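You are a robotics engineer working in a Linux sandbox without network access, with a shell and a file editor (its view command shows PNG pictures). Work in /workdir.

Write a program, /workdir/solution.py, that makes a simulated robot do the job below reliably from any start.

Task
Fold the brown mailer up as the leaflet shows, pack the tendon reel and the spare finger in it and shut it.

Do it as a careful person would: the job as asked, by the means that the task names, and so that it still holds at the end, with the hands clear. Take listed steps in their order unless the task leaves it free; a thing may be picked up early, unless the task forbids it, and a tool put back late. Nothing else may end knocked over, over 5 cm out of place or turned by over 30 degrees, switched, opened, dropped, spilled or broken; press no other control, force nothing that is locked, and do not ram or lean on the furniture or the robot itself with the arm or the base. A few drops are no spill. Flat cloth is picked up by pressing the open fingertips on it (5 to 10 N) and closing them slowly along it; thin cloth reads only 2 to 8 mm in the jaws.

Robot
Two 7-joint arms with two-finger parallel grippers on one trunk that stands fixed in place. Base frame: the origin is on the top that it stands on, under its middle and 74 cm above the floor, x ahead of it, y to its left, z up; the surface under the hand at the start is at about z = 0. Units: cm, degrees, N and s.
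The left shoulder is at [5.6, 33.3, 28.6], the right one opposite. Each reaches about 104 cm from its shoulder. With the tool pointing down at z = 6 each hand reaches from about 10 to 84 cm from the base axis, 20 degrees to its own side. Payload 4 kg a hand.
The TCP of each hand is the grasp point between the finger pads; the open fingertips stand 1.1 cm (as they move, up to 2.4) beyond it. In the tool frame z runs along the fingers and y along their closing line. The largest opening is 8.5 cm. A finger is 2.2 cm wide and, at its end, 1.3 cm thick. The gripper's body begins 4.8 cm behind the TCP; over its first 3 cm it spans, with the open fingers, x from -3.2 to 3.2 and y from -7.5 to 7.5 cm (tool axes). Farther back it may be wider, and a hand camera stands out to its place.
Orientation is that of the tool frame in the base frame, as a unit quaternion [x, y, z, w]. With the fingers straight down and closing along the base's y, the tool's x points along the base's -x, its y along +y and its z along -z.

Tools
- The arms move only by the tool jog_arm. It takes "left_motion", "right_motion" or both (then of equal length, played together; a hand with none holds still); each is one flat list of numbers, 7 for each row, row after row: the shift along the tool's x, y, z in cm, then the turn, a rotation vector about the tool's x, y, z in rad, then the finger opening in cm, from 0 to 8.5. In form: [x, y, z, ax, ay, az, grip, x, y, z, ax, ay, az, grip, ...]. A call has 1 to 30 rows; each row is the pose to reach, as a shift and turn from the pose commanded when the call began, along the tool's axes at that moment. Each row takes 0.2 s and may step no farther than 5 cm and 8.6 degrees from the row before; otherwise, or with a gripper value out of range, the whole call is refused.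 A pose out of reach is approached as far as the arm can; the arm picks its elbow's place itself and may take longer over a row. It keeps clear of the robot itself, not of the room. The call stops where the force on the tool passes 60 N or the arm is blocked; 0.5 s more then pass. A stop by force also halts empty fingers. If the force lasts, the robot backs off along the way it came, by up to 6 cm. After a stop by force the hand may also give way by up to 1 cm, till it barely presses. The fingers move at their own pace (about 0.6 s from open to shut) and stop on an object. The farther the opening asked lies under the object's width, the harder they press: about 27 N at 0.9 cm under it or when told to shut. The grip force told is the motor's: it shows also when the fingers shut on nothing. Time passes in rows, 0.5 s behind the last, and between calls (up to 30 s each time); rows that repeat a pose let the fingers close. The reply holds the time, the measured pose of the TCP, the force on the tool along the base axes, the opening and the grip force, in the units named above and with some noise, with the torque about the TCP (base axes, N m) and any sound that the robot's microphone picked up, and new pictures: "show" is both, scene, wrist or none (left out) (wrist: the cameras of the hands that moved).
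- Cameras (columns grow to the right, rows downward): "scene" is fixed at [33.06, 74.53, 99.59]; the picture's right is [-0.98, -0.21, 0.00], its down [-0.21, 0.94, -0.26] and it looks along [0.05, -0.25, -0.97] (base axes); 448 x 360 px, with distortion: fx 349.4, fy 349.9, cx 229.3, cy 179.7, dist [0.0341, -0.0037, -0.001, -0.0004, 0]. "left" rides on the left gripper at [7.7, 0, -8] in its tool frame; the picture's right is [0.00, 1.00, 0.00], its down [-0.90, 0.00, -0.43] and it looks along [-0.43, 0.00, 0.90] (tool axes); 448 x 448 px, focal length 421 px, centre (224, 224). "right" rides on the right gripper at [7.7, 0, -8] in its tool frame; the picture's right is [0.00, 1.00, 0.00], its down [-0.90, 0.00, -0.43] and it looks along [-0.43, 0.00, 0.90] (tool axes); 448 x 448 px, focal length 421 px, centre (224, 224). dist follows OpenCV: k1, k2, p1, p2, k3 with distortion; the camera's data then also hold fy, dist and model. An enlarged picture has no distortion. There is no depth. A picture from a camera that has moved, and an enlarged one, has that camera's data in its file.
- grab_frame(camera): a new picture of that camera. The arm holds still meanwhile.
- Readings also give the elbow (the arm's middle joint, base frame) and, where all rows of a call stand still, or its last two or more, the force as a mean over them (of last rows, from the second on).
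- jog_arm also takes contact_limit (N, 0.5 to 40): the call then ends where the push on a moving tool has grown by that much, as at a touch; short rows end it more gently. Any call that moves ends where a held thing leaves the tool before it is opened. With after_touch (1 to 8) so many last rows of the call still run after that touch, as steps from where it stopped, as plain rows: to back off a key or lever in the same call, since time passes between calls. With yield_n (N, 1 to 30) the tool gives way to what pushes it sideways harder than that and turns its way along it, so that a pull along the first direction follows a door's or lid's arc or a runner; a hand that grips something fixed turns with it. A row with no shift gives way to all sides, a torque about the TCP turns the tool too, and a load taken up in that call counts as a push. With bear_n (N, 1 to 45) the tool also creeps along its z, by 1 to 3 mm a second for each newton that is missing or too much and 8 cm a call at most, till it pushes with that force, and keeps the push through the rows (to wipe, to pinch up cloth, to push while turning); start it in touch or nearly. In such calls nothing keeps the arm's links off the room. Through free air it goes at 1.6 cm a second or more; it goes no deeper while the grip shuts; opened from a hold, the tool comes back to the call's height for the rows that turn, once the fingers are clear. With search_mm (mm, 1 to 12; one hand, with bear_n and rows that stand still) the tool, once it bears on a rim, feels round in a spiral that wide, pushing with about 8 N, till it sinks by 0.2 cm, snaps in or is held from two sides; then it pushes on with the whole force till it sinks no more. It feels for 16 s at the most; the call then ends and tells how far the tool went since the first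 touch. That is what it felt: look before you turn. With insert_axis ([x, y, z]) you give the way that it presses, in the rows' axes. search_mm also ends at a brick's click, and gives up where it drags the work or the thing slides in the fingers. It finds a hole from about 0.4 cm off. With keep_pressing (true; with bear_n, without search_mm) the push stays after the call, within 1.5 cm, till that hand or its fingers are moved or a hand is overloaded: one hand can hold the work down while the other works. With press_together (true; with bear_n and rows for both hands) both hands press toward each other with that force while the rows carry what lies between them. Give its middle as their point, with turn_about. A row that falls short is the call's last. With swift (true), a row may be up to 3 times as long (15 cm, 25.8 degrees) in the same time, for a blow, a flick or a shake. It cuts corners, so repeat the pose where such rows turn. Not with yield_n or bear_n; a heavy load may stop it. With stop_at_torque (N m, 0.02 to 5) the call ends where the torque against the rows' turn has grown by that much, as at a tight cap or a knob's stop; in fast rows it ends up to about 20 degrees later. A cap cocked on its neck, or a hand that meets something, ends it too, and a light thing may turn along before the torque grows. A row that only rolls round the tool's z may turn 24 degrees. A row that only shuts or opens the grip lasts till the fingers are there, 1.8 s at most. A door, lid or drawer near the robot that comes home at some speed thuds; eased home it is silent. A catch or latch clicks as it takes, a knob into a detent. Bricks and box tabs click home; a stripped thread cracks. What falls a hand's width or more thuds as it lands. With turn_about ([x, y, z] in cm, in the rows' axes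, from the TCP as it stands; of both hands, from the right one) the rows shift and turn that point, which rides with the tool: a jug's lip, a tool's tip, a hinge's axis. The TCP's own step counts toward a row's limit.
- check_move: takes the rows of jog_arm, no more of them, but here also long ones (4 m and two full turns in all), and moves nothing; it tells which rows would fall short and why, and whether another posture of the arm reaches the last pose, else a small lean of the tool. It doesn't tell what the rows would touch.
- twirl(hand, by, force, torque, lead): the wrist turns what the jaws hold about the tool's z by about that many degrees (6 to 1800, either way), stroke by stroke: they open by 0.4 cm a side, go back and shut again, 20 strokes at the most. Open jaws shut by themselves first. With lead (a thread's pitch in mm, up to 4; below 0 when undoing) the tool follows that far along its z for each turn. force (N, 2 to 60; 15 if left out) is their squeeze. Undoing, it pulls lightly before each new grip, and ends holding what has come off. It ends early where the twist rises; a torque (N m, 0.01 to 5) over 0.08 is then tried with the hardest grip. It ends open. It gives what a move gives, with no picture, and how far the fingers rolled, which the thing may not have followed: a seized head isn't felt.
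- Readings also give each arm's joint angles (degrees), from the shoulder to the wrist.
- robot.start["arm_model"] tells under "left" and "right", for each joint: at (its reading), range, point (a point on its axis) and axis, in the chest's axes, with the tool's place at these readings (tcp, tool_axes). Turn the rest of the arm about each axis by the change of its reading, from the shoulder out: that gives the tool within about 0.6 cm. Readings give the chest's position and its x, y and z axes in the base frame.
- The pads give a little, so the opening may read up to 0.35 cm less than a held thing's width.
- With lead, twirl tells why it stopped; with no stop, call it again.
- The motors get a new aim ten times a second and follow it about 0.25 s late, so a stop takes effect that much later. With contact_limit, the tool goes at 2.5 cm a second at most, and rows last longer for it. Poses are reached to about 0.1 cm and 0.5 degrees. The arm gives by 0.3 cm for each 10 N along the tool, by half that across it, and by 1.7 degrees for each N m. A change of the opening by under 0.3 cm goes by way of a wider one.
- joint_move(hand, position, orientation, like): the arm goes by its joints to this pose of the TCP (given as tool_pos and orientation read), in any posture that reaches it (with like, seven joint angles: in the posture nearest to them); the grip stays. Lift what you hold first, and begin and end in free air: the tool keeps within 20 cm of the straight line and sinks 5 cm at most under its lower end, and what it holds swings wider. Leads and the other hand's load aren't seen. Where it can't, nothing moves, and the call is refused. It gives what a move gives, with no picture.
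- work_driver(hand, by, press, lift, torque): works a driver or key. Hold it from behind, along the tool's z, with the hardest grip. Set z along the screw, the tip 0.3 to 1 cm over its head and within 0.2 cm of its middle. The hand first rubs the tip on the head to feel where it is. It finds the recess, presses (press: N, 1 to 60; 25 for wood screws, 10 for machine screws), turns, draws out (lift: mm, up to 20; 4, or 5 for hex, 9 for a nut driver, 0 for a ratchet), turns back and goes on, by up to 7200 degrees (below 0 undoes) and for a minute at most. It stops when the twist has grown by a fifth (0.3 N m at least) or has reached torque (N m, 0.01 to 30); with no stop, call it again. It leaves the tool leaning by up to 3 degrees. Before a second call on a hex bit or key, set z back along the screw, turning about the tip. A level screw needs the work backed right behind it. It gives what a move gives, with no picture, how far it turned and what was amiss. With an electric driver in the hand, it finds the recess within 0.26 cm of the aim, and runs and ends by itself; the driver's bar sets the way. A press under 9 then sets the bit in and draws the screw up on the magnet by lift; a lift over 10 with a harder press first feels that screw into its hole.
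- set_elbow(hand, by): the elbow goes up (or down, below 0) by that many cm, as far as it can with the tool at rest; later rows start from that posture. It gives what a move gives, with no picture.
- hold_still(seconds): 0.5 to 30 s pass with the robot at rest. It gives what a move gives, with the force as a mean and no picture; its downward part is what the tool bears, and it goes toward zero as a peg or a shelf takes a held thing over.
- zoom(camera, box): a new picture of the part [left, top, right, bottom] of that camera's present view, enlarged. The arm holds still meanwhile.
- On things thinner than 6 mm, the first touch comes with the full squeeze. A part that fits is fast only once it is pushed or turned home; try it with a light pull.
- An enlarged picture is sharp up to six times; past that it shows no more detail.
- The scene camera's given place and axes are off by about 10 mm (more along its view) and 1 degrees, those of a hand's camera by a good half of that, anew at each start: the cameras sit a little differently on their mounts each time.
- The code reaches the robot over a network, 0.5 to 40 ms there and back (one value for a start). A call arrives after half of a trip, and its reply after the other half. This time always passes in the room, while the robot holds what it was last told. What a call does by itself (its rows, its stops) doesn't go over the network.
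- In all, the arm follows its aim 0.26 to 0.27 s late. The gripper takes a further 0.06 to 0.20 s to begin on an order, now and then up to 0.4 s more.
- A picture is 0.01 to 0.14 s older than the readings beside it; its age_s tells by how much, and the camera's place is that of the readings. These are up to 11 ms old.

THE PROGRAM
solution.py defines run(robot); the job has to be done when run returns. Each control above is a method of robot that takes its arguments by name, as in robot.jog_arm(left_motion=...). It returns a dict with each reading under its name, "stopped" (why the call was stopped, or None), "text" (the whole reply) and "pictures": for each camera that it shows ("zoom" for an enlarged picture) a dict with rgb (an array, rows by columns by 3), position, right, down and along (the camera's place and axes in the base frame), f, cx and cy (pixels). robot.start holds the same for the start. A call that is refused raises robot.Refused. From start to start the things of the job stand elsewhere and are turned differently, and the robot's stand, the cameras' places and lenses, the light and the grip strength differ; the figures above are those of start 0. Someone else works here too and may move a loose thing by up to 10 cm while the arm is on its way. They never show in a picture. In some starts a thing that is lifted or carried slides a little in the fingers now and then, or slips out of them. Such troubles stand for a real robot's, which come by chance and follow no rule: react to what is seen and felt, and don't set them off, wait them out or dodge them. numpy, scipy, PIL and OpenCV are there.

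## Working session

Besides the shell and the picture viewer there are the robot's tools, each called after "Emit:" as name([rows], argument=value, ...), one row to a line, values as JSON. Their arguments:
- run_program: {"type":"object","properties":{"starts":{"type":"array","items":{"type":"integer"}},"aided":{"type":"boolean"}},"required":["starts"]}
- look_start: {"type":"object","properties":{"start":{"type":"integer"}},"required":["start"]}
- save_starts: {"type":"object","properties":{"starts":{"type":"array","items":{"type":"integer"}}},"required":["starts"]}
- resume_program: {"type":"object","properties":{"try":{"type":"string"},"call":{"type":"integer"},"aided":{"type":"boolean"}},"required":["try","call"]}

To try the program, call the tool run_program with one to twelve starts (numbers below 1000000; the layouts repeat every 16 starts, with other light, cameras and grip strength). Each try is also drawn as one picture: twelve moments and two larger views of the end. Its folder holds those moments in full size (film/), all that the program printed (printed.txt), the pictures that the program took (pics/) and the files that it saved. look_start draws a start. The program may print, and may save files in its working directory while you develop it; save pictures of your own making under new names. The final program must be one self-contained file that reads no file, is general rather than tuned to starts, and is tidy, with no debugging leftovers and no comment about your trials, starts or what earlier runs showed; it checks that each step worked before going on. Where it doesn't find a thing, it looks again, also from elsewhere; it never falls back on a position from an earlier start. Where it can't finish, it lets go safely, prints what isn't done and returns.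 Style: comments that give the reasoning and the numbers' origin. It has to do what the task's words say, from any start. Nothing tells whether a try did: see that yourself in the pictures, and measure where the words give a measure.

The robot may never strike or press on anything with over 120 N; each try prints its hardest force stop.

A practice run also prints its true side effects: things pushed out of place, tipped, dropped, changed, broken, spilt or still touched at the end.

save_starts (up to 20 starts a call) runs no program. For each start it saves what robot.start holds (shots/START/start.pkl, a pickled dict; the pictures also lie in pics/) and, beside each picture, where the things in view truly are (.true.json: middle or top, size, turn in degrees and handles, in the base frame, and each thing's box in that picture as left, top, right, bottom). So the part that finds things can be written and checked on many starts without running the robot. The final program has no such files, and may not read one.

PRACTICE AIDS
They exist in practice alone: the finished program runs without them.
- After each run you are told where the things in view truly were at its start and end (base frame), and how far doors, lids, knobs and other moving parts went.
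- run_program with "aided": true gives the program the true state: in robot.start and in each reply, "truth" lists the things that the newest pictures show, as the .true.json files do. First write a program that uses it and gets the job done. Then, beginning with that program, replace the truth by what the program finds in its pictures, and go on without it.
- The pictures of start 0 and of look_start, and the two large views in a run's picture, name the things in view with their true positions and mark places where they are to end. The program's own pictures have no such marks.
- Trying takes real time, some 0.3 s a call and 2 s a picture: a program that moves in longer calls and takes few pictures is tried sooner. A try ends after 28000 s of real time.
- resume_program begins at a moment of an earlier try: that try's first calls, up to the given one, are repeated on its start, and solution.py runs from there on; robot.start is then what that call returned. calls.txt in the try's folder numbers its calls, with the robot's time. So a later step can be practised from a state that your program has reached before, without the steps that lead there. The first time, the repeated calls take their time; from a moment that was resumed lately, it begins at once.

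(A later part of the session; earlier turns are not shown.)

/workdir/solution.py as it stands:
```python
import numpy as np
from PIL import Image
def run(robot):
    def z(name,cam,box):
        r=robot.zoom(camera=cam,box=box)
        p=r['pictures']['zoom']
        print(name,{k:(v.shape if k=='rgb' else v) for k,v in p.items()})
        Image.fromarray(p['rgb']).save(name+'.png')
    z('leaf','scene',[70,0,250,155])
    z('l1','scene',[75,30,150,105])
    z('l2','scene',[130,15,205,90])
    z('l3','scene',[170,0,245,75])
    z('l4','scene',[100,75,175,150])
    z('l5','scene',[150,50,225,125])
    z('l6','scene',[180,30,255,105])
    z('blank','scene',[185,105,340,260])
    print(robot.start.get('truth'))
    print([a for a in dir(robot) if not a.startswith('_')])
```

Emit:
run_program(starts=[0], aided=true)

```text
start 0: the program ran to its end; ended at 1 s after 8 calls; force stops 0; side effects: none; picture: runs/002_start0/film.png
truly, at the start (base frame, cm): brown mailer middle [23.5, 43.9, 0.1], turned -108.0 degrees; tendon reel middle [57.8, 48.8, 0.9], turned 62.0 degrees; brown mailer inside top [23.8, 43.8, 0.3], turned -108.0 degrees; spare finger middle [43.0, 64.9, 1.0], turned -116.0 degrees; brown mailer left inner wall middle [29.2, 61.3, 0.1], turned to -0.0 degrees (shut 90.0, open 0.0); brown mailer left wall top middle [28.2, 58.2, 0.1], turned to -0.0 degrees (shut 90.0, open 0.0); brown mailer left front ear middle [19.2, 56.6, 0.1], turned to -0.0 degrees (shut 90.0, open 0.0); brown mailer left outer wall middle [27.2, 55.1, 0.1], turned to -0.0 degrees (shut 90.0, open 0.0); leaflet middle [61.1, 22.2, 13.3], turned -132.0 degrees; brown mailer right lid wing middle [35.7, 29.4, 0.1], turned to 0.0 degrees (shut 90.0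, open 0.0); brown mailer left back ear middle [34.4, 51.5, 0.1], turned to 0.0 degrees (shut 90.0, open 0.0); brown mailer right back ear middle [27.7, 31.3, 0.1], turned to 0.0 degrees (shut 90.0, open 0.0); brown mailer front wall middle [15.8, 46.5, 0.1], turned to 0.0 degrees (shut 90.0, open 0.0); brown mailer right inner wall middle [17.7, 26.6, 0.1], turned to -0.0 degrees (shut 90.0, open 0.0); brown mailer right wall top middle [18.7, 29.6, 0.1], turned to -0.0 degrees (shut 90.0, open 0.0); brown mailer right outer wall middle [19.7, 32.8, 0.1], turned to -0.0 degrees (shut 90.0, open 0.0)
truly, at the end (base frame, cm): brown mailer middle [23.5, 43.9, 0.1], turned -108.0 degrees; tendon reel middle [57.8, 48.8, 0.9], turned 62.0 degrees; brown mailer inside top [23.8, 43.8, 0.3], turned -108.0 degrees; spare finger middle [43.0, 64.9, 1.0], turned -116.0 degrees; brown mailer left inner wall middle [29.2, 61.3, 0.1], turned to -0.0 degrees (shut 90.0, open 0.0); brown mailer left wall top middle [28.2, 58.2, 0.1], turned to -0.0 degrees (shut 90.0, open 0.0); brown mailer left front ear middle [19.2, 56.6, 0.1], turned to -0.0 degrees (shut 90.0, open 0.0); brown mailer left outer wall middle [27.2, 55.1, 0.1], turned to -0.0 degrees (shut 90.0, open 0.0); leaflet middle [61.1, 22.2, 13.3], turned -132.0 degrees; brown mailer right lid wing middle [35.7, 29.4, 0.1], turned to 0.0 degrees (shut 90.0, open 0.0); brown mailer left back ear middle [34.4, 51.5, 0.1], turned to 0.0 degrees (shut 90.0, open 0.0); brown mailer right back ear middle [27.7, 31.3, 0.1], turned to 0.0 degrees (shut 90.0, open 0.0); brown mailer front wall middle [15.8, 46.5, 0.1], turned to 0.0 degrees (shut 90.0, open 0.0); brown mailer right inner wall middle [17.7, 26.6, 0.1], turned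 to -0.0 degrees (shut 90.0, open 0.0); brown mailer right wall top middle [18.7, 29.6, 0.1], turned to -0.0 degrees (shut 90.0, open 0.0); brown mailer right outer wall middle [19.7, 32.8, 0.1], turned to -0.0 degrees (shut 90.0, open 0.0)
truly, parts that move: brown mailer left inner wall turns from 90 (shut) to 0 (open) degrees: -0 at the start, -0 to -0 on the way, -0 at the end; brown mailer left wall top turns from 90 (shut) to 0 (open) degrees: -0 at the start, -0 to -0 on the way, -0 at the end; brown mailer left front ear turns from 90 (shut) to 0 (open) degrees: -0 at the start, -0 to -0 on the way, -0 at the end; brown mailer left outer wall turns from 90 (shut) to 0 (open) degrees: -0 at the start, -0 to -0 on the way, -0 at the end; brown mailer right lid wing turns from 90 (shut) to 0 (open) degrees: 0 at the start, 0 to 0 on the way, 0 at the end; brown mailer left back ear turns from 90 (shut) to 0 (open) degrees: 0 at the start, 0 to 0 on the way, 0 at the end; brown mailer right back ear turns from 90 (shut) to 0 (open) degrees: 0 at the start, 0 to 0 on the way, 0 at the end; brown mailer front wall turns from 90 (shut) to 0 (open) degrees: 0 at the start, 0 to 0 on the way, 0 at the end
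aw': -108.0}, {'name': 'spare finger', 'centre': [43.0, 64.9, 1.0], 'size': [11.5, 1.8, 1.9], 'yaw': -116.0, 'tilt': 0, 'foot_top_z': [0.0, 1.9]}, {'name': 'brown mailer left inner wall', 'centre': [29.2, 61.3, 0.1], 'handles': [[29.9, 63.4, 0.1]], 'moves': 'turns', 'axis': [0.95, -0.32, 0.0], 'pivot': [28.3, 58.5, 0.1], 'now': -0.0, 'shut_open': [90.0, 0.0]}, {'name': 'brown mailer left wall top', 'centre': [28.2, 58.2, 0.1], 'moves': 'turns', 'axis': [0.95, -0.32, 0.0], 'pivot': [28.1, 57.9, 0.1], 'now': -0.0, 'shut_open': [90.0, 0.0]}, {'name': 'brown mailer left front ear', 'centre': [19.2, 56.6, 0.1], 'handles': [[20.1, 58.0, 0.1]], 'moves': 'turns', 'axis': [0.95, -0.32, 0.0], 'pivot': [18.3, 54.5, 0.1], 'now': -0.0, 'shut_open': [90.0, 0.0]}, {'name': 'brown mailer left outer wall', 'centre': [27.2, 55.1, 0.1], 'moves': 'turns', 'axis': [0.95, -0.32, 0.0], 'pivot': [26.2, 52.2, 0.1], 'now': -0.0, 'shut_open': [90.0, 0.0]}, {'name': 'leaflet', 'centre': [61.1, 22.2, 13.3], 'size': [42.0, 19.3, 26.5], 'yaw': -132.0, 'tilt': 0, 'foot_top_z': [0.0, 26.5]}, {'name': 'brown mailer right lid wing', 'centre': [35.7, 29.4, 0.1], 'handles': [[36.0, 27.0, 0.1]], 'moves': 'turns', 'axis': [-0.95, 0.32, 0.0], 'pivot': [36.2, 31.5, 0.1], 'now': 0.0, 'shut_open': [90.0, 0.0]}, {'name': 'brown mailer left back ear', 'centre': [34.4, 51.5, 0.1], 'handles': [[34.6, 53.2, 0.1]], 'moves': 'turns', 'axis': [0.95, -0.32, 0.0], 'pivot': [33.9, 49.3, 0.1], 'now': 0.0, 'shut_open': [90.0, 0.0]}, {'name': 'brown mailer right back ear', 'centre': [27.7, 31.3, 0.1], 'handles': [[26.8, 29.8, 0.1]], 'moves': 'turns', 'axis': [-0.95, 0.32, 0.0], 'pivot': [28.6, 33.3, 0.1], 'now': 0.0, 'shut_open': [90.0, 0.0]}, {'name': 'brown mailer front wall', 'centre': [15.8, 46.5, 0.1], 'moves': 'turns', 'axis':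 [0.32, 0.95, 0.0], 'pivot': [18.6, 45.5, 0.1], 'now': 0.0, 'shut_open': [90.0, 0.0]}, {'name': 'brown mailer right inner wall', 'centre': [17.7, 26.6, 0.1], 'handles': [[17.0, 24.5, 0.1]], 'moves': 'turns', 'axis': [-0.95, 0.32, 0.0], 'pivot': [18.6, 29.4, 0.1], 'now': -0.0, 'shut_open': [90.0, 0.0]}, {'name': 'brown mailer right wall top', 'centre': [18.7, 29.6, 0.1], 'moves': 'turns', 'axis': [-0.95, 0.32, 0.0], 'pivot': [18.8, 29.9, 0.1], 'now': -0.0, 'shut_open': [90.0, 0.0]}, {'name': 'brown mailer right outer wall', 'centre': [19.7, 32.8, 0.1], 'moves': 'turns', 'axis': [-0.95, 0.32, 0.0], 'pivot': [20.7, 35.7, 0.1], 'now': -0.0, 'shut_open': [90.0, 0.0]}]
['Refused', 'start']
```

```bash
cd /workdir; ls -R runs/002_start0 | head -50; head -c 1500 runs/002_start0/printed.txt; cat runs/002_start0/calls.txt
```

```text
runs/002_start0:
blank.png
calls.txt
film
film.png
l1.png
l2.png
l3.png
l4.png
l5.png
l6.png
leaf.png
pics
printed.txt
solution.py

runs/002_start0/film:
00_0s.png
01_0s.png
02_0s.png
03_0s.png
04_0s.png
05_0s.png
06_1s.png
07_1s.png
08_1s.png
09_1s.png
10_1s.png
11_1s.png

runs/002_start0/pics:
000_left.json
000_left.png
000_right.json
000_right.png
000_scene.json
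000_scene.png
001_zoom.json
001_zoom.png
002_zoom.json
002_zoom.png
003_zoom.json
003_zoom.png
004_zoom.json
004_zoom.png
005_zoom.json
005_zoom.png
006_zoom.json
006_zoom.png
007_zoom.json
leaf {'position': array([33.06, 74.53, 99.59]), 'right': array([-0.977 , -0.2132,  0.    ]), 'down': array([-0.2061,  0.9445, -0.2557]), 'along': array([ 0.0545, -0.2498, -0.9668]), 'f': 817.5, 'cx': 384.6, 'cy': 415.5, 'age_s': 0.105, 'rgb': (358, 448, 3)}
l1 {'position': array([33.06, 74.53, 99.59]), 'right': array([-0.977 , -0.2132,  0.    ]), 'down': array([-0.2061,  0.9445, -0.2557]), 'along': array([ 0.0545, -0.2498, -0.9668]), 'f': 1685.8, 'cx': 782.4, 'cy': 714.8, 'age_s': 0.125, 'rgb': (358, 448, 3)}
l2 {'position': array([33.06, 74.53, 99.59]), 'right': array([-0.977 , -0.2132,  0.    ]), 'down': array([-0.2061,  0.9445, -0.2557]), 'along': array([ 0.0545, -0.2498, -0.9668]), 'f': 1691.4, 'cx': 521.0, 'cy': 789.2, 'age_s': 0.125, 'rgb': (358, 448, 3)}
l3 {'position': array([33.06, 74.53, 99.59]), 'right': array([-0.977 , -0.2132,  0.    ]), 'down': array([-0.2061,  0.9445, -0.2557]), 'along': array([ 0.0545, -0.2498, -0.9668]), 'f': 1702.5, 'cx': 329.6, 'cy': 865.3, 'age_s': 0.102, 'rgb': (358, 448, 3)}
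l4 {'position': array([33.06, 74.53, 99.59]), 'right': array([-0.977 , -0.2132,  0.    ]), 'down': array([-0.2061,  0.9445, -0.2557]), 'along': array([ 0.0545, -0.2498, -0.9668]), 'f': 1678.5, 'cx': 662.5, 'cy': 499.8, 'age_s': 0.099, 'rgb': (358, 448, 3)}
l5 {'position': array([33.06, 74.53, 99.59]), 'right': array([-0.977 , -0.2132,  0.    ]), 'down': array([-0.2061,  0.9445, -0.2557]), 'along': array([ 0.0545, -0.2498, -0.9668]), 'f': 1684.0, 'cx': 424.8, 'cy': 621 0.0 s zoom
2 0.1 s zoom
3 0.2 s zoom
4 0.4 s zoom
5 0.5 s zoom
6 0.6 s zoom
7 0.8 s zoom
8 0.9 s zoom
```

```bash
cd /workdir; python3 -c "
from PIL import Image
W=Image.new('RGB',(896*2,716*3))
for i in range(6):
    W.paste(Image.open(f'runs/002_start0/l{i+1}.png').resize((896,716),Image.LANCZOS),((i%2)*896,(i//2)*716))
W.save('v/a.png')
Image.open('runs/002_start0/blank.png').resize((1344,1074),Image.LANCZOS).save('v/b.png')
"
```

```text
(no output)
```

View /workdir/v/a.png

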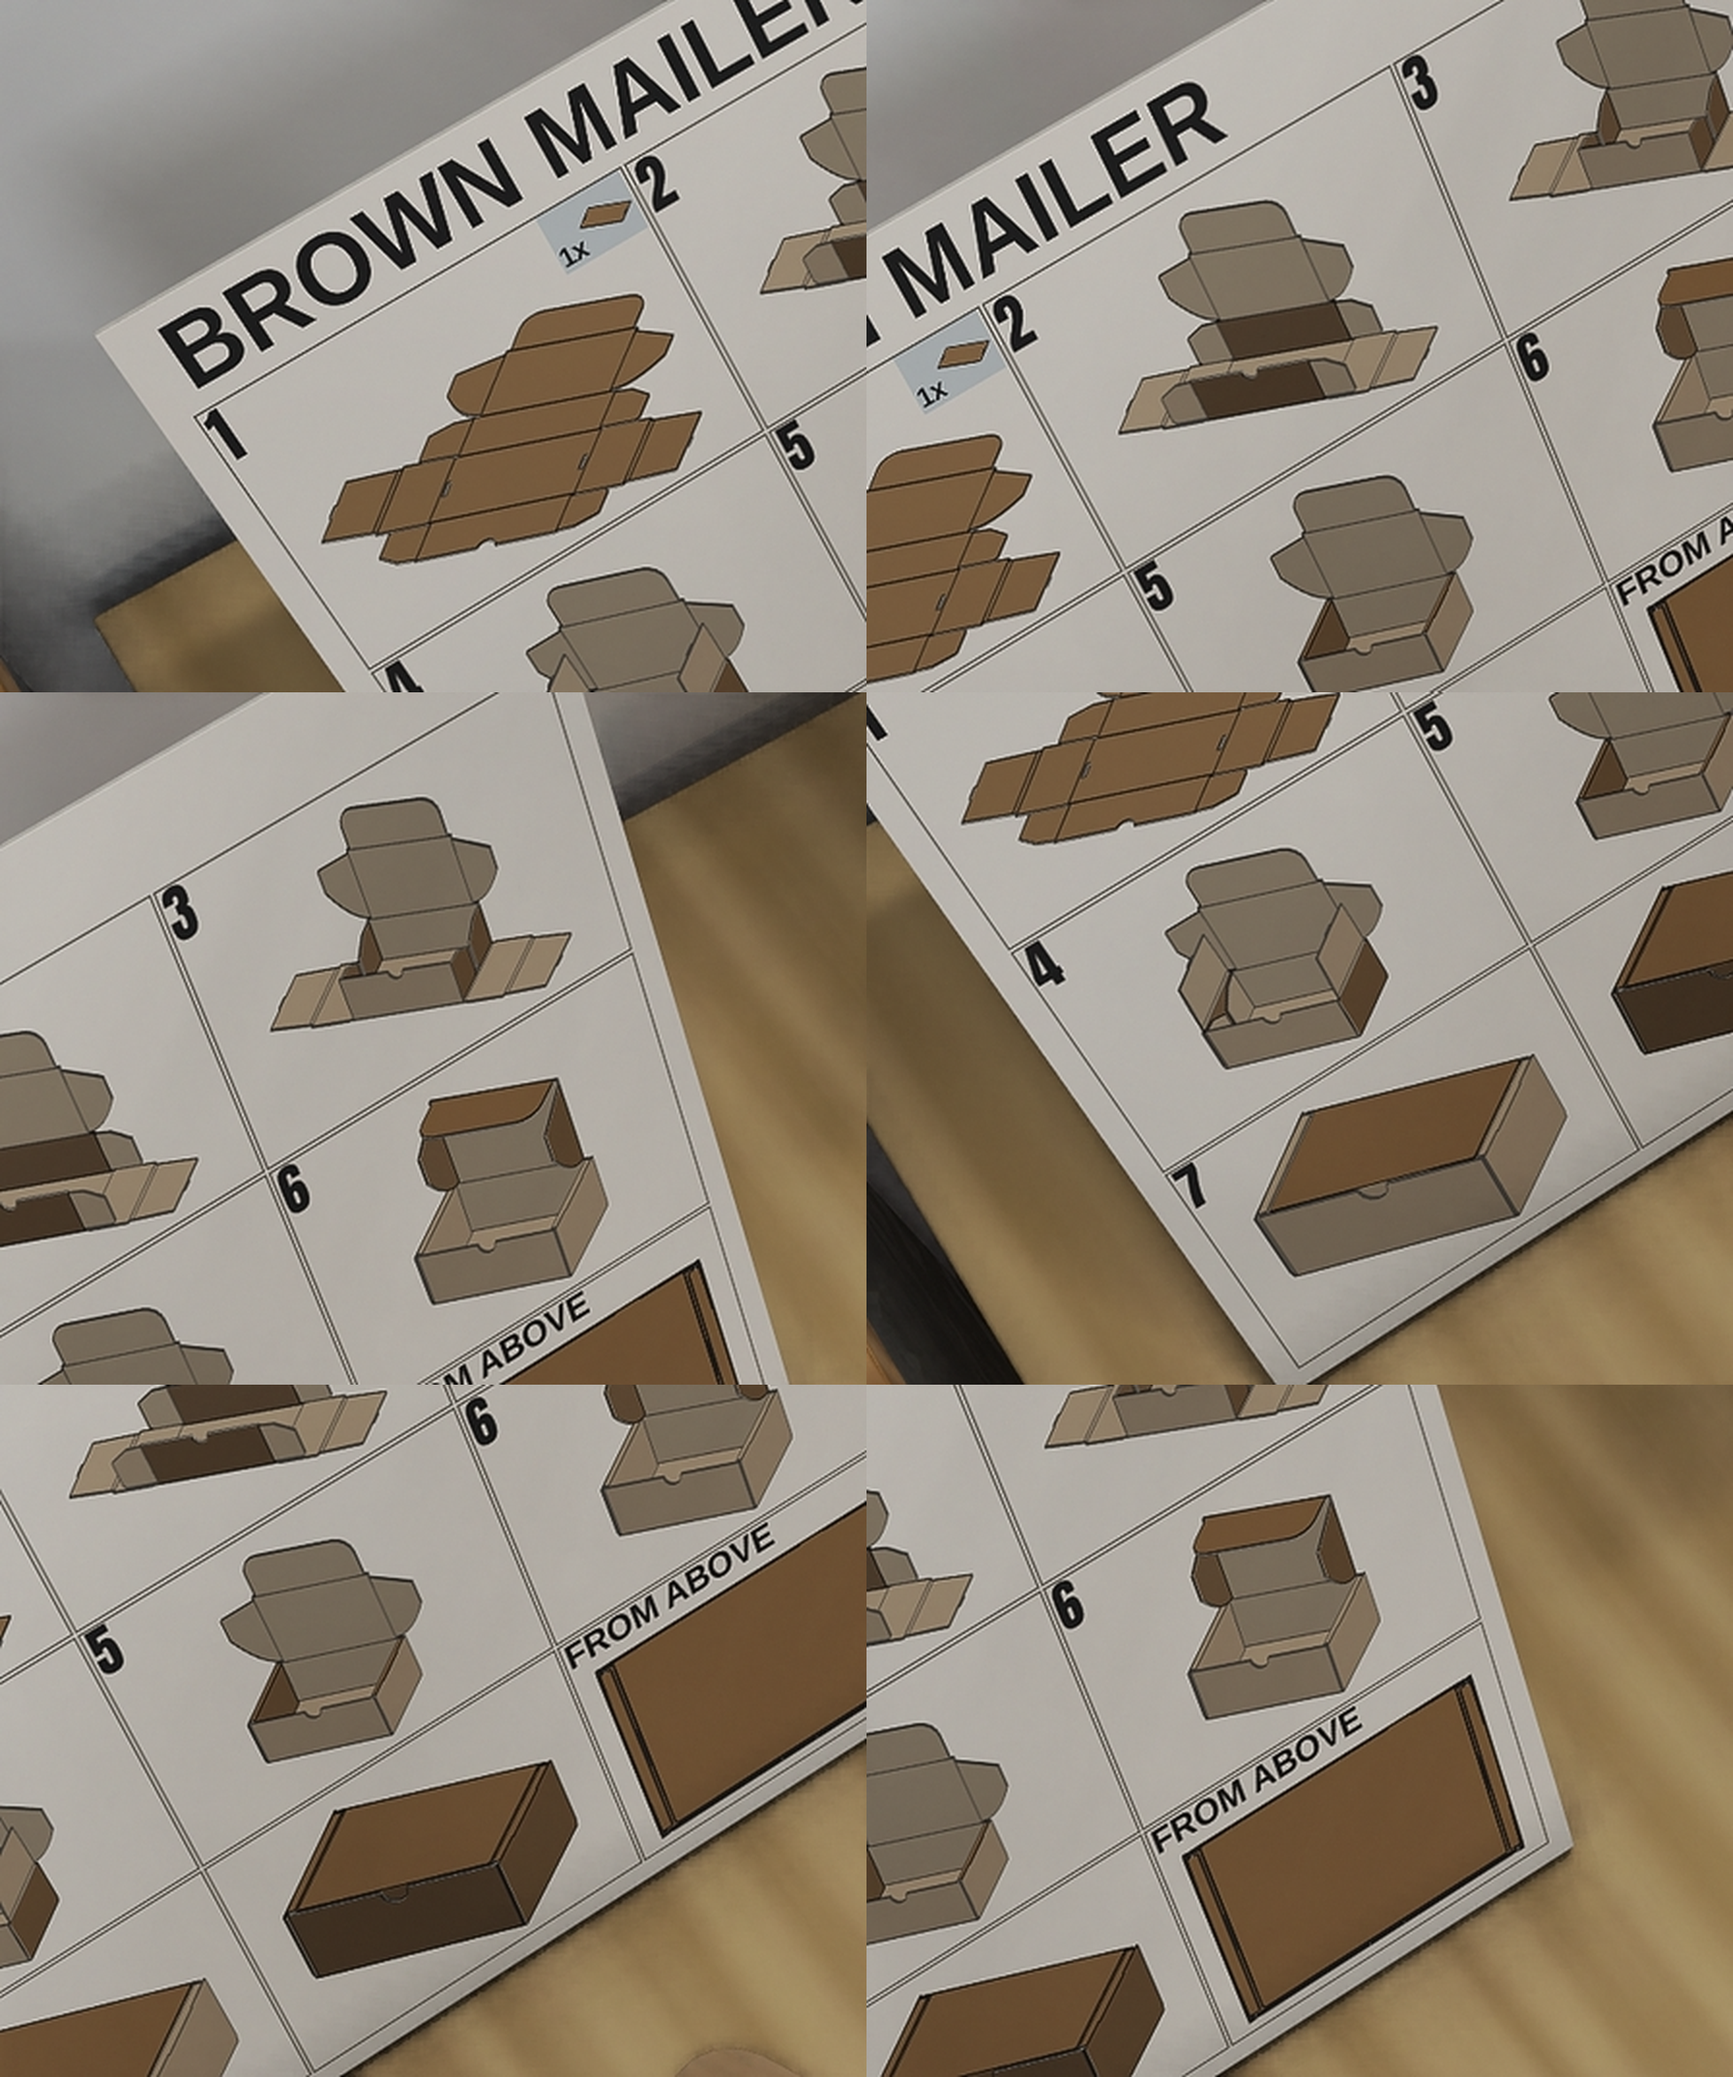

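View /workdir/v/b.png

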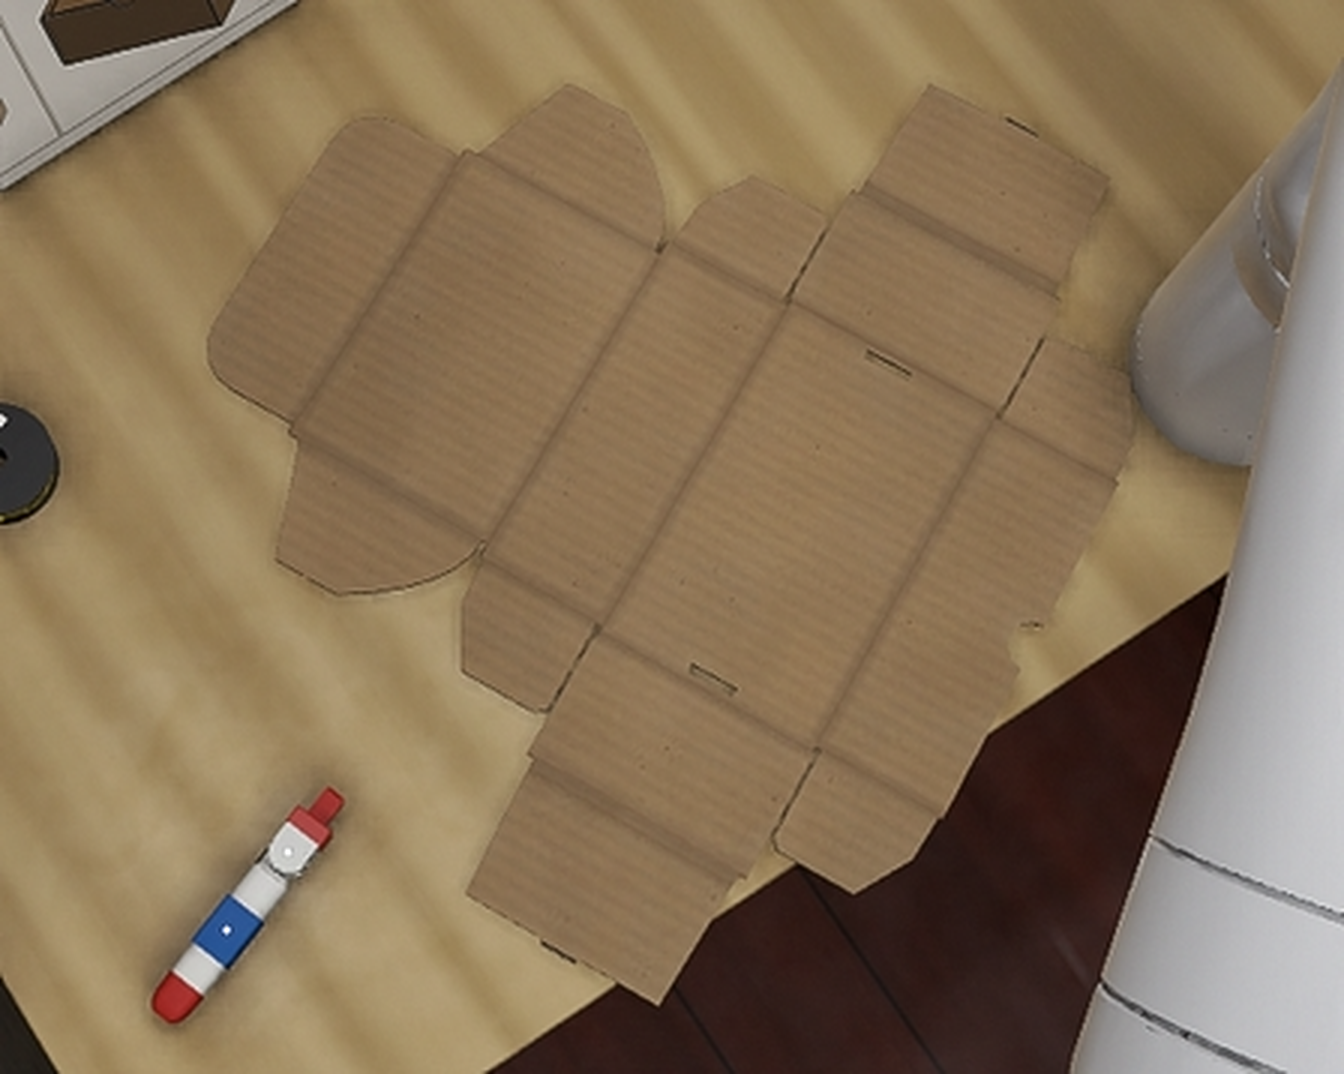

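View /workdir/runs/002_start0/film.png

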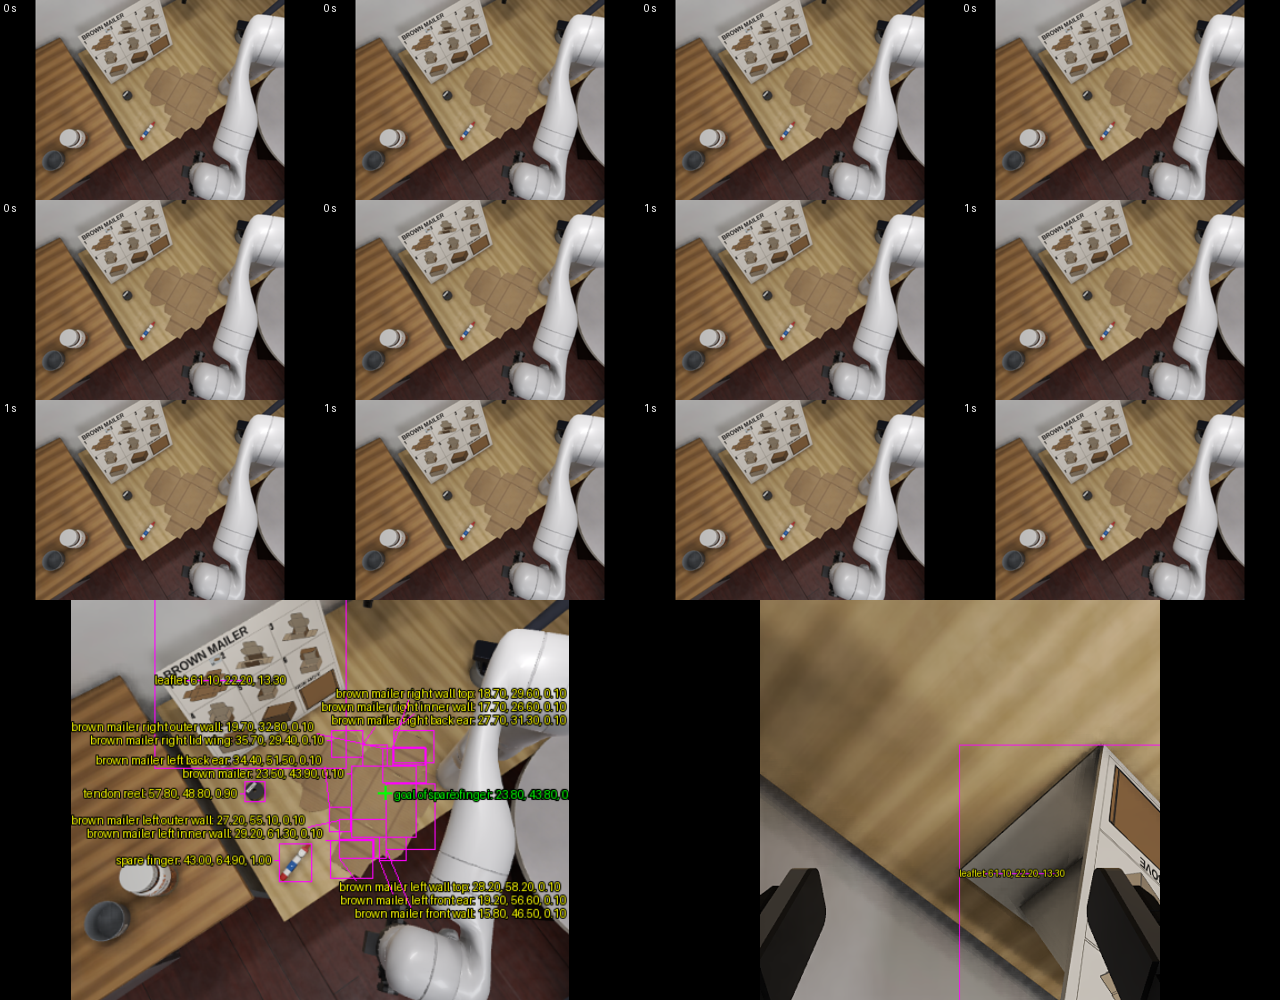

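```bash
cd /workdir; which gcc g++ clang cc ffmpeg; python3 --version; pip list 2>/dev/null | head -50
```

```text
Python 3.13.15which: no gcc in (/usr/local/sbin:/usr/local/bin:/usr/sbin:/usr/bin:/sbin:/bin)
which: no g++ in (/usr/local/sbin:/usr/local/bin:/usr/sbin:/usr/bin:/sbin:/bin)
which: no clang in (/usr/local/sbin:/usr/local/bin:/usr/sbin:/usr/bin:/sbin:/bin)
which: no cc in (/usr/local/sbin:/usr/local/bin:/usr/sbin:/usr/bin:/sbin:/bin)
which: no ffmpeg in (/usr/local/sbin:/usr/local/bin:/usr/sbin:/usr/bin:/sbin:/bin)
```

```bash
cd /workdir; cat > ortho.py <<'E'
import json,pickle,numpy as np,cv2
from PIL import Image
def proj(p,P):
    d=P-p['position']; z=d@p['along']; x=d@p['right']/z; y=d@p['down']/z
    if 'dist' in p:
        k1,k2,p1,p2,k3=p['dist']; r2=x*x+y*y; k=1+k1*r2+k2*r2**2+k3*r2**3
        x,y=x*k+2*p1*x*y+p2*(r2+2*x*x), y*k+p1*(r2+2*y*y)+2*p2*x*y
        x=np.where(r2>1.2,99,x)
    u=p['f']*x+p['cx']; v=p.get('fy',p['f'])*y+p['cy']
    u=np.where(z>1,u,-99)
    return u,v
S=2.5
W=np.zeros((4*int(130*S),4*int(180*S),3),np.uint8)
for s in range(16):
    d=pickle.load(open(f'shots/{s}/start.pkl','rb'))
    h,w=int(130*S),int(180*S)
    r,c=np.mgrid[0:h,0:w]
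    P=np.stack([90-r/S,90-c/S,0*r],-1)
    im=np.zeros((h,w,3),np.uint8)
    for cam in ['left','right','scene']:
        p=d['pictures'][cam]
        u,v=proj(p,P)
        a=cv2.remap(p['rgb'],u.astype('f4'),v.astype('f4'),cv2.INTER_LINEAR)
        m=a.sum(2)>0
        im[m]=a[m]
    f=lambda x,y:(int((90-y)*S),int((90-x)*S))
    for y in(33,-33): cv2.circle(im,f(6,y),int(5*S),(255,0,0),1)
    for x in range(-20,90,20):
        for y in range(-80,90,20): cv2.circle(im,f(x,y),1,(0,255,255),-1)
    cv2.circle(im,f(0,0),3,(0,255,0),-1)
    cv2.putText(im,str(s),(5,20),0,0.7,(255,255,0),2)
    W[(s//4)*h:(s//4+1)*h,(s%4)*w:(s%4+1)*w]=im
Image.fromarray(W).save('v/a.png')
E
python3 ortho.py
```

```text
(no output)
```

View /workdir/v/a.png

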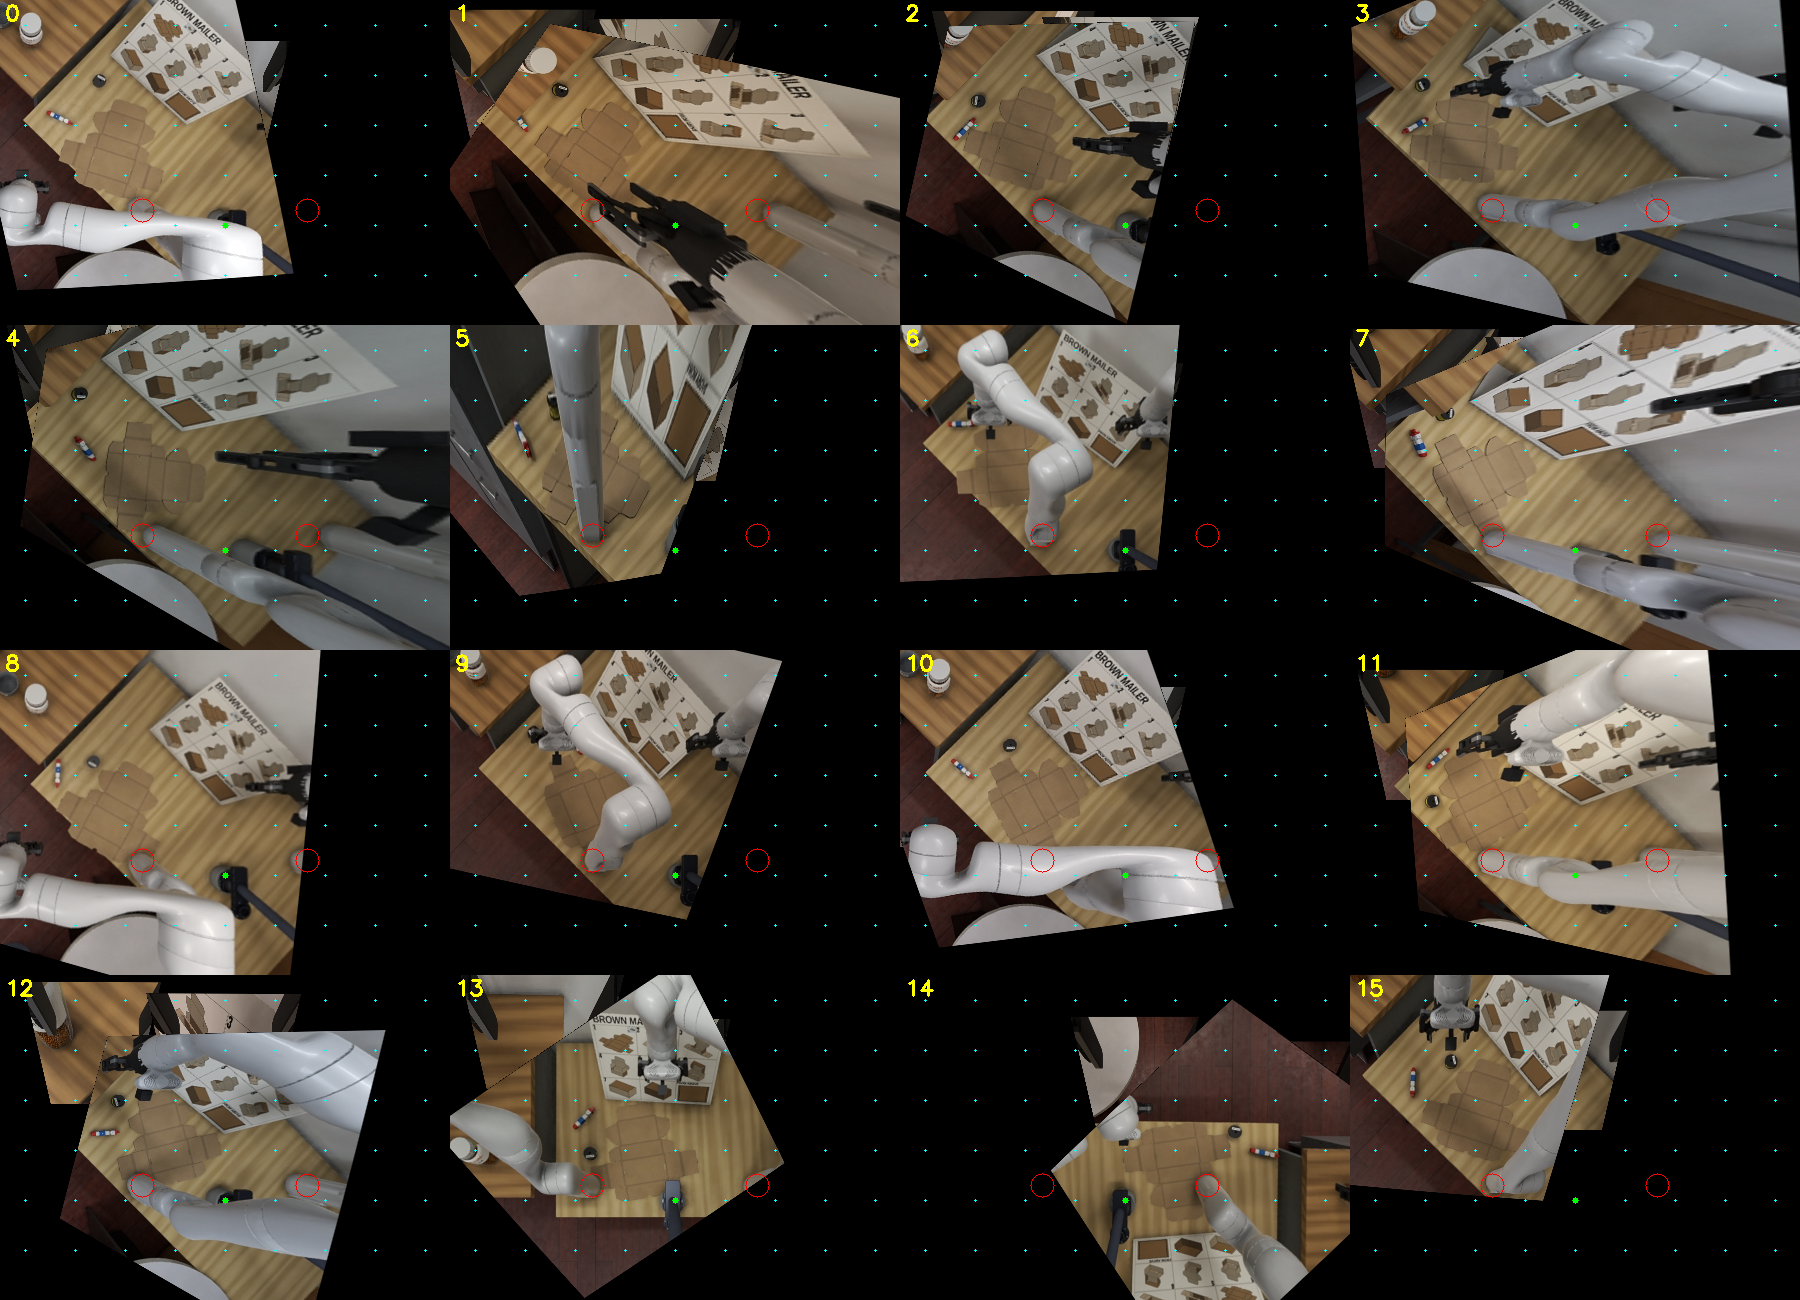

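```bash
cd /workdir; mkdir -p dev; cat > dev/lib0.py <<'E'
import numpy as np, cv2, time
from scipy.spatial.transform import Rotation as Rot
from PIL import Image
np.set_printoptions(precision=2,suppress=True,linewidth=200)
def unit(v):
    v=np.asarray(v,float); return v/np.linalg.norm(v)
def rot(axis,deg): return Rot.from_rotvec(unit(axis)*np.radians(deg)).as_matrix()
def frame(z,y=None,x=None):
    z=unit(z)
    if y is not None:
        y=np.asarray(y,float); y=unit(y-z*(y@z)); x=np.cross(y,z)
    else:
        x=np.asarray(x,float); x=unit(x-z*(x@z)); y=np.cross(z,x)
    return np.column_stack([x,y,z])
def rv(R): return Rot.from_matrix(R).as_rotvec()
class Bot:
    def __init__(s,robot):
        s.r=robot; s.last=robot.start; s.cmd={}; s.grip={}; s.n=0
        for h in('left','right'):
            s.cmd[h]=s.pose(h); s.grip[h]=8.5 if s.last[h+'_grip_width']>8.3 else (0 if s.last[h+'_grip_width']<0.5 else s.last[h+'_grip_width'])
        s.truth={}; s.take(robot.start)
    def take(s,r):
        for t in r.get('truth',[]) or []: s.truth[t['name'].replace('brown mailer ','')]=t
        if 'left_tool_pos' in r: s.last=r
        return r
    def pose(s,h): return np.array(s.last[h+'_tool_pos'],float),Rot.from_quat(s.last[h+'_orientation']).as_matrix()
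    def force(s,h): return np.array(s.last[h+'_wrist_force'])
    def go(s,left=None,right=None,step=4.5,dstep=8,**kw):
        """left/right: lists of (p,R,grip) waypoints of equal length"""
        W={h:w for h,w in(('left',left),('right',right)) if w is not None}
        rows={h:[] for h in W}; cur={h:(*s.cmd[h],s.grip[h]) for h in W}
        for i in range(len(next(iter(W.values())))):
            n=1; T={}
            for h in W:
                p,R,g=W[h][i]; p0,R0,g0=cur[h]
                p=p0 if p is None else np.asarray(p,float); R=R0 if R is None else R; g=g0 if g is None else g
                T[h]=(p,R,g)
                n=max(n,int(np.ceil(np.linalg.norm(p-p0)/step-1e-6)),int(np.ceil(np.degrees(np.linalg.norm(rv(R0.T@R)))/dstep-1e-6)))
            for h in W:
                p,R,g=T[h]; p0,R0,g0=cur[h]; w=rv(R0.T@R)
                for k in range(1,n+1):
                    rows[h].append((p0+(p-p0)*k/n,R0@Rot.from_rotvec(w*k/n).as_matrix(),g0+(g-g0)*k/n if kw.get('ramp') else g))
                cur[h]=T[h]
        kw.pop('ramp',None)
        N=len(next(iter(rows.values()))); i=0
        while i<N:
            j=min(N,i+30)
            for h in W:
                for k in range(i,j):
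                    if np.linalg.norm(rv(s.cmd[h][1].T@rows[h][k][1]))>2.6: j=k; break
            a={}
            for h in W:
                p0,R0=s.cmd[h]
                a[h+'_motion']=[float(v) for p,R,g in rows[h][i:j] for v in(*(R0.T@(p-p0)),*rv(R0.T@R),g)]
            r=s.take(s.r.jog_arm(**a,**kw)); s.n+=1
            for h in W:
                s.cmd[h]=rows[h][j-1][:2]; s.grip[h]=rows[h][j-1][2]
                if r['stopped'] or 'bear_n' in kw or 'yield_n' in kw: s.cmd[h]=s.pose(h)
            if r['stopped']: print('  stop:',r['stopped']); return r
            i=j
        return r
    def mv(s,h,p=None,R=None,g=None,**kw): return s.go(**{h:[(p,R,g)]},**kw)
    def err(s,h):
        p,R=s.pose(h); return p-s.cmd[h][0],np.degrees(rv(R@s.cmd[h][1].T))
    def snap(s,name,cam='scene',box=None):
        r=s.take(s.r.grab_frame(camera=cam) if box is None else s.r.zoom(camera=cam,box=[int(b) for b in box])); s.n+=1
        p=r['pictures'][cam if box is None else 'zoom']; Image.fromarray(p['rgb']).save(name+'.png'); return p
    def zoomat(s,name,P,half):
        p=s.r.start['pictures']['scene'] if 'scene' in s.r.start.get('pictures',{}) else None
        if not hasattr(s,'sc'): s.sc=p or s.snap('sc')
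        p=s.sc; d=np.asarray(P)-p['position']; z=d@p['along']; u=p['f']*(d@p['right'])/z+p['cx']; v=p['f']*(d@p['down'])/z+p['cy']; w=p['f']*half/z
        return s.snap(name,'scene',[max(0,u-w),max(0,v-w*.8),min(448,u+w),min(360,v+w*.8)])
    def angles(s): return {k:round(t['now']) for k,t in s.truth.items() if 'now' in t and k!='lid' or (k=='lid' and 'now' in t)}
DOWN=np.array([0,0,-1.])
E
cat > dev/e1.py <<'E'
def run(robot):
    b=Bot(robot); t0=time.time()
    # left hand in the air, right hand looks at it from the side
    b.go(left=[([35,42,20],frame(DOWN,x=[0,-1,0]),8.5)],right=[([30,5,30],None,None)])
    print(b.last['text'],time.time()-t0); print(b.err('left'),b.err('right'))
    cam=np.array([35,12,20.]); 
    R=frame([0,1,0],x=[0,0,1])@rot([0,1,0],25.5)
    r=b.mv('right',cam-R@np.array([7.7,0,-8]),R); print(r['text'],b.err('right'))
    b.mv('left',[35,42,14])
    b.snap('a0','right'); print(time.time()-t0)
    b.mv('left',[35,42,20],frame(DOWN,x=[0,1,0])@rot([0,0,1],1)); 
    p=b.snap('a1','right'); print({k:v for k,v in p.items() if k!='rgb'},b.pose('left'))
    p=b.snap('a2','right',[124,74,324,274]); print({k:v for k,v in p.items() if k!='rgb'})
    b.go(left=[(None,None,0)]*3); p=b.snap('a3','right',[124,74,324,274]);print(b.last['text'])
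    p=b.snap('a4','right',[184,184,264,264]);print({k:v for k,v in p.items() if k!='rgb'})
    b.mv('left',None,frame(DOWN,x=[-1,0,0])); p=b.snap('a5','right',[124,74,324,274]); b.mv('left',[35,42,10]); p=b.snap('a6','right')
    print(time.time()-t0)
    r=b.mv('left',[27.5,43.4,5]); r=b.mv('left',[27.5,43.4,1],contact_limit=2,step=0.3); print(r['text'],time.time()-t0)
    print(b.truth.keys(),[t['name'] for t in r['truth']])
E
cat > mk <<'E'
#!/bin/bash
cat "$@" > /workdir/solution.py
E
chmod +x mk; ./mk dev/lib0.py dev/e1.py
```

```text
(no output)
```

Emit:
run_program(starts=[2], aided=true)

```text
start 2: the program ran to its end; ended at 17 s after 17 calls; force stops 0; side effects: none; picture: runs/003_start2/film.png
truly, at the start (base frame, cm): brown mailer middle [27.5, 43.4, 0.1], turned -108.0 degrees; tendon reel middle [49.2, 59.3, 0.9], turned 172.0 degrees; brown mailer inside top [27.9, 43.3, 0.3], turned -108.0 degrees; spare finger middle [38.3, 64.7, 1.0], turned -44.0 degrees; brown mailer back wall middle [35.3, 40.9, 0.1], turned to -0.0 degrees (shut 90.0, open 0.0); leaflet middle [57.6, 15.3, 13.3], turned -138.0 degrees; brown mailer left back ear middle [38.4, 51.0, 0.1], turned to 0.0 degrees (shut 90.0, open 0.0); brown mailer lid middle [42.9, 38.4, 0.1], turned to -0.0 degrees (shut 90.0, open 0.0); brown mailer left lid wing middle [46.0, 47.8, 0.1], turned to 0.0 degrees (shut 90.0, open 0.0); brown mailer left outer wall middle [31.2, 54.6, 0.1], turned to -0.0 degrees (shut 90.0, open 0.0); brown mailer left wall top middle [32.2, 57.7, 0.1], turned to -0.0 degrees (shut 90.0, open 0.0); brown mailer tuck flap middle [50.2, 36.0, 0.1], turned to -0.0 degrees (shut 90.0, open 0.0); brown mailer right back ear middle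 [31.8, 30.8, 0.1], turned to 0.0 degrees (shut 90.0, open 0.0); brown mailer right lid wing middle [39.8, 28.9, 0.1], turned to 0.0 degrees (shut 90.0, open 0.0); brown mailer left inner wall middle [33.2, 60.8, 0.1], turned to -0.0 degrees (shut 90.0, open 0.0); brown mailer front wall middle [19.8, 45.9, 0.1], turned to 0.0 degrees (shut 90.0, open 0.0)
truly, at the end (base frame, cm): brown mailer middle [27.5, 43.4, 0.1], turned -108.0 degrees; tendon reel middle [49.2, 59.3, 0.9], turned 172.0 degrees; brown mailer inside top [27.9, 43.3, 0.3], turned -108.0 degrees; spare finger middle [38.3, 64.7, 1.0], turned -44.0 degrees; brown mailer back wall middle [35.3, 40.9, 0.1], turned to -0.0 degrees (shut 90.0, open 0.0); brown mailer lid middle [42.9, 38.4, 0.1], turned to -0.0 degrees (shut 90.0, open 0.0); brown mailer left back ear middle [38.4, 51.0, 0.1], turned to 0.0 degrees (shut 90.0, open 0.0); brown mailer right back ear middle [31.8, 30.8, 0.1], turned to 0.0 degrees (shut 90.0, open 0.0); brown mailer left lid wing middle [46.0, 47.8, 0.1], turned to 0.0 degrees (shut 90.0, open 0.0); brown mailer left outer wall middle [31.2, 54.6, 0.1], turned to -0.0 degrees (shut 90.0, open 0.0); brown mailer right lid wing middle [39.8, 28.9, 0.1], turned to 0.0 degrees (shut 90.0, open 0.0); brown mailer right outer wall middle [23.9, 32.2, 0.1], turned to -0.0 degrees (shut 90.0, open 0.0); brown mailer front wall middle [19.8, 45.9, 0.1], turned to 0.0 degrees (shut 90.0, open 0.0); brown mailer left wall top middle [32.2, 57.7, 0.1], turned to -0.0 degrees (shut 90.0, open 0.0); brown mailer tuck flap middle [50.2, 36.0, 0.1], turned to -0.0 degrees (shut 90.0, open 0.0); brown mailer right wall top middle [22.8, 29.1, 0.1], turned to -0.0 degrees (shut 90.0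, open 0.0)
truly, parts that move: brown mailer back wall turns from 90 (shut) to 0 (open) degrees: -0 at the start, -0 to -0 on the way, -0 at the end; brown mailer left back ear turns from 90 (shut) to 0 (open) degrees: 0 at the start, 0 to 0 on the way, 0 at the end; brown mailer lid turns from 90 (shut) to 0 (open) degrees: -0 at the start, -0 to -0 on the way, -0 at the end; brown mailer left lid wing turns from 90 (shut) to 0 (open) degrees: 0 at the start, 0 to 0 on the way, 0 at the end; brown mailer left outer wall turns from 90 (shut) to 0 (open) degrees: -0 at the start, -0 to -0 on the way, -0 at the end; brown mailer left wall top turns from 90 (shut) to 0 (open) degrees: -0 at the start, -0 to -0 on the way, -0 at the end; brown mailer tuck flap turns from 90 (shut) to 0 (open) degrees: -0 at the start, -0 to -0 on the way, -0 at the end; brown mailer right back ear turns from 90 (shut) to 0 (open) degrees: 0 at the start, 0 to 0 on the way, 0 at the end
: 27.7
left_joint angles: [31.7, 78.3, 122.3, 127.3, -59.8, 107.1, -175.8]
left_elbow: [41.78, 12.59, 36.6]
right_tool_pos: [30.38, 5.89, 29.3]
right_orientation: [0.026, 0.998, 0.043, -0.041]
right_wrist_force: [-0.4, 0.4, 0.4]
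right_mean force: [-0.21, 0.12, 0.02]
right_wrist_torque: [-0.03, 0.01, 0.03]
right_grip_width: 8.52
right_gripper_force: 0.0
right_joint angles: [51.3, 20.5, -3.0, 84.3, -5.8, 74.0, 124.5]
right_elbow: [15.73, -22.06, 68.18]
left joints allow a turn about the tool's z of: [10.0, 0.0]
chest position: [-0.01, -0.01, 28.58]
chest axes: [[1.0, 0.0, 0.0], [0.0, 1.0, 0.0], [0.0, 0.0, 1.0]]
{'position': array([23.33,  5.64, 37.85]), 'right': array([0.06, 0.99, 0.08]), 'down': array([ 0.93, -0.08,  0.35]), 'along': array([ 0.36,  0.06, -0.93]), 'f': 2355.5, 'cx': 224.0, 'cy': 224.0, 'age_s': 0.032}
19.628031015396118
t: 16.8
left_tool_pos: [35.11, 41.98, 14.1]
left_orientation: [0.763, -0.647, -0.001, 0.001]
left_wrist_force: [-0.2, 0.2, -0.4]
left_wrist_torque: [0.0, 0.01, -0.02]
left_grip_width: 0.0
left_gripper_force: 27.3
left_joint angles: [31.7, 78.5, 122.1, 127.4, -60.1, 107.0, -175.7]
left_elbow: [41.83, 12.67, 36.44]
left hand out of reach, approached as far as the arm can: row 2 (row 2: the arm would meet the other arm; short by 0.5 cm and 0.0 degrees)
right_tool_pos: [30.38, 5.89, 29.3]
right_orientation: [0.026, 0.998, 0.043, -0.041]
right_wrist_force: [0.0, -1.4, 0.0]
right_wrist_torque: [-0.02, -0.01, 0.01]
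right_grip_width: 8.52
right_gripper_force: 0.1
right_joint angles: [51.3, 20.5, -3.0, 84.3, -5.8, 74.0, 124.5]
right_elbow: [15.73, -22.06, 68.18]
left joints allow a turn about the tool's z of: [10.0, 0.0]
chest position: [-0.01, -0.01, 28.58]
chest axes: [[1.0, 0.0, 0.0], [0.0, 1.0, 0.0], [0.0, 0.0, 1.0]] 21.254842519760132
dict_keys(['brown mailer', 'tendon reel', 'inside', 'spare finger', 'back wall', 'leaflet', 'left back ear', 'lid', 'left lid wing', 'left outer wall', 'left wall top', 'tuck flap', 'right back ear', 'right lid wing', 'left inner wall', 'front wall', 'right outer wall', 'right wall top']) ['brown mailer', 'tendon reel', 'brown mailer inside', 'spare finger', 'brown mailer back wall', 'brown mailer lid', 'brown mailer left back ear', 'brown mailer right back ear', 'brown mailer left lid wing', 'brown mailer left outer wall', 'brown mailer right lid wing', 'brown mailer right outer wall', 'brown mailer front wall', 'brown mailer left wall top', 'brown mailer tuck flap', 'brown mailer right wall top']
```

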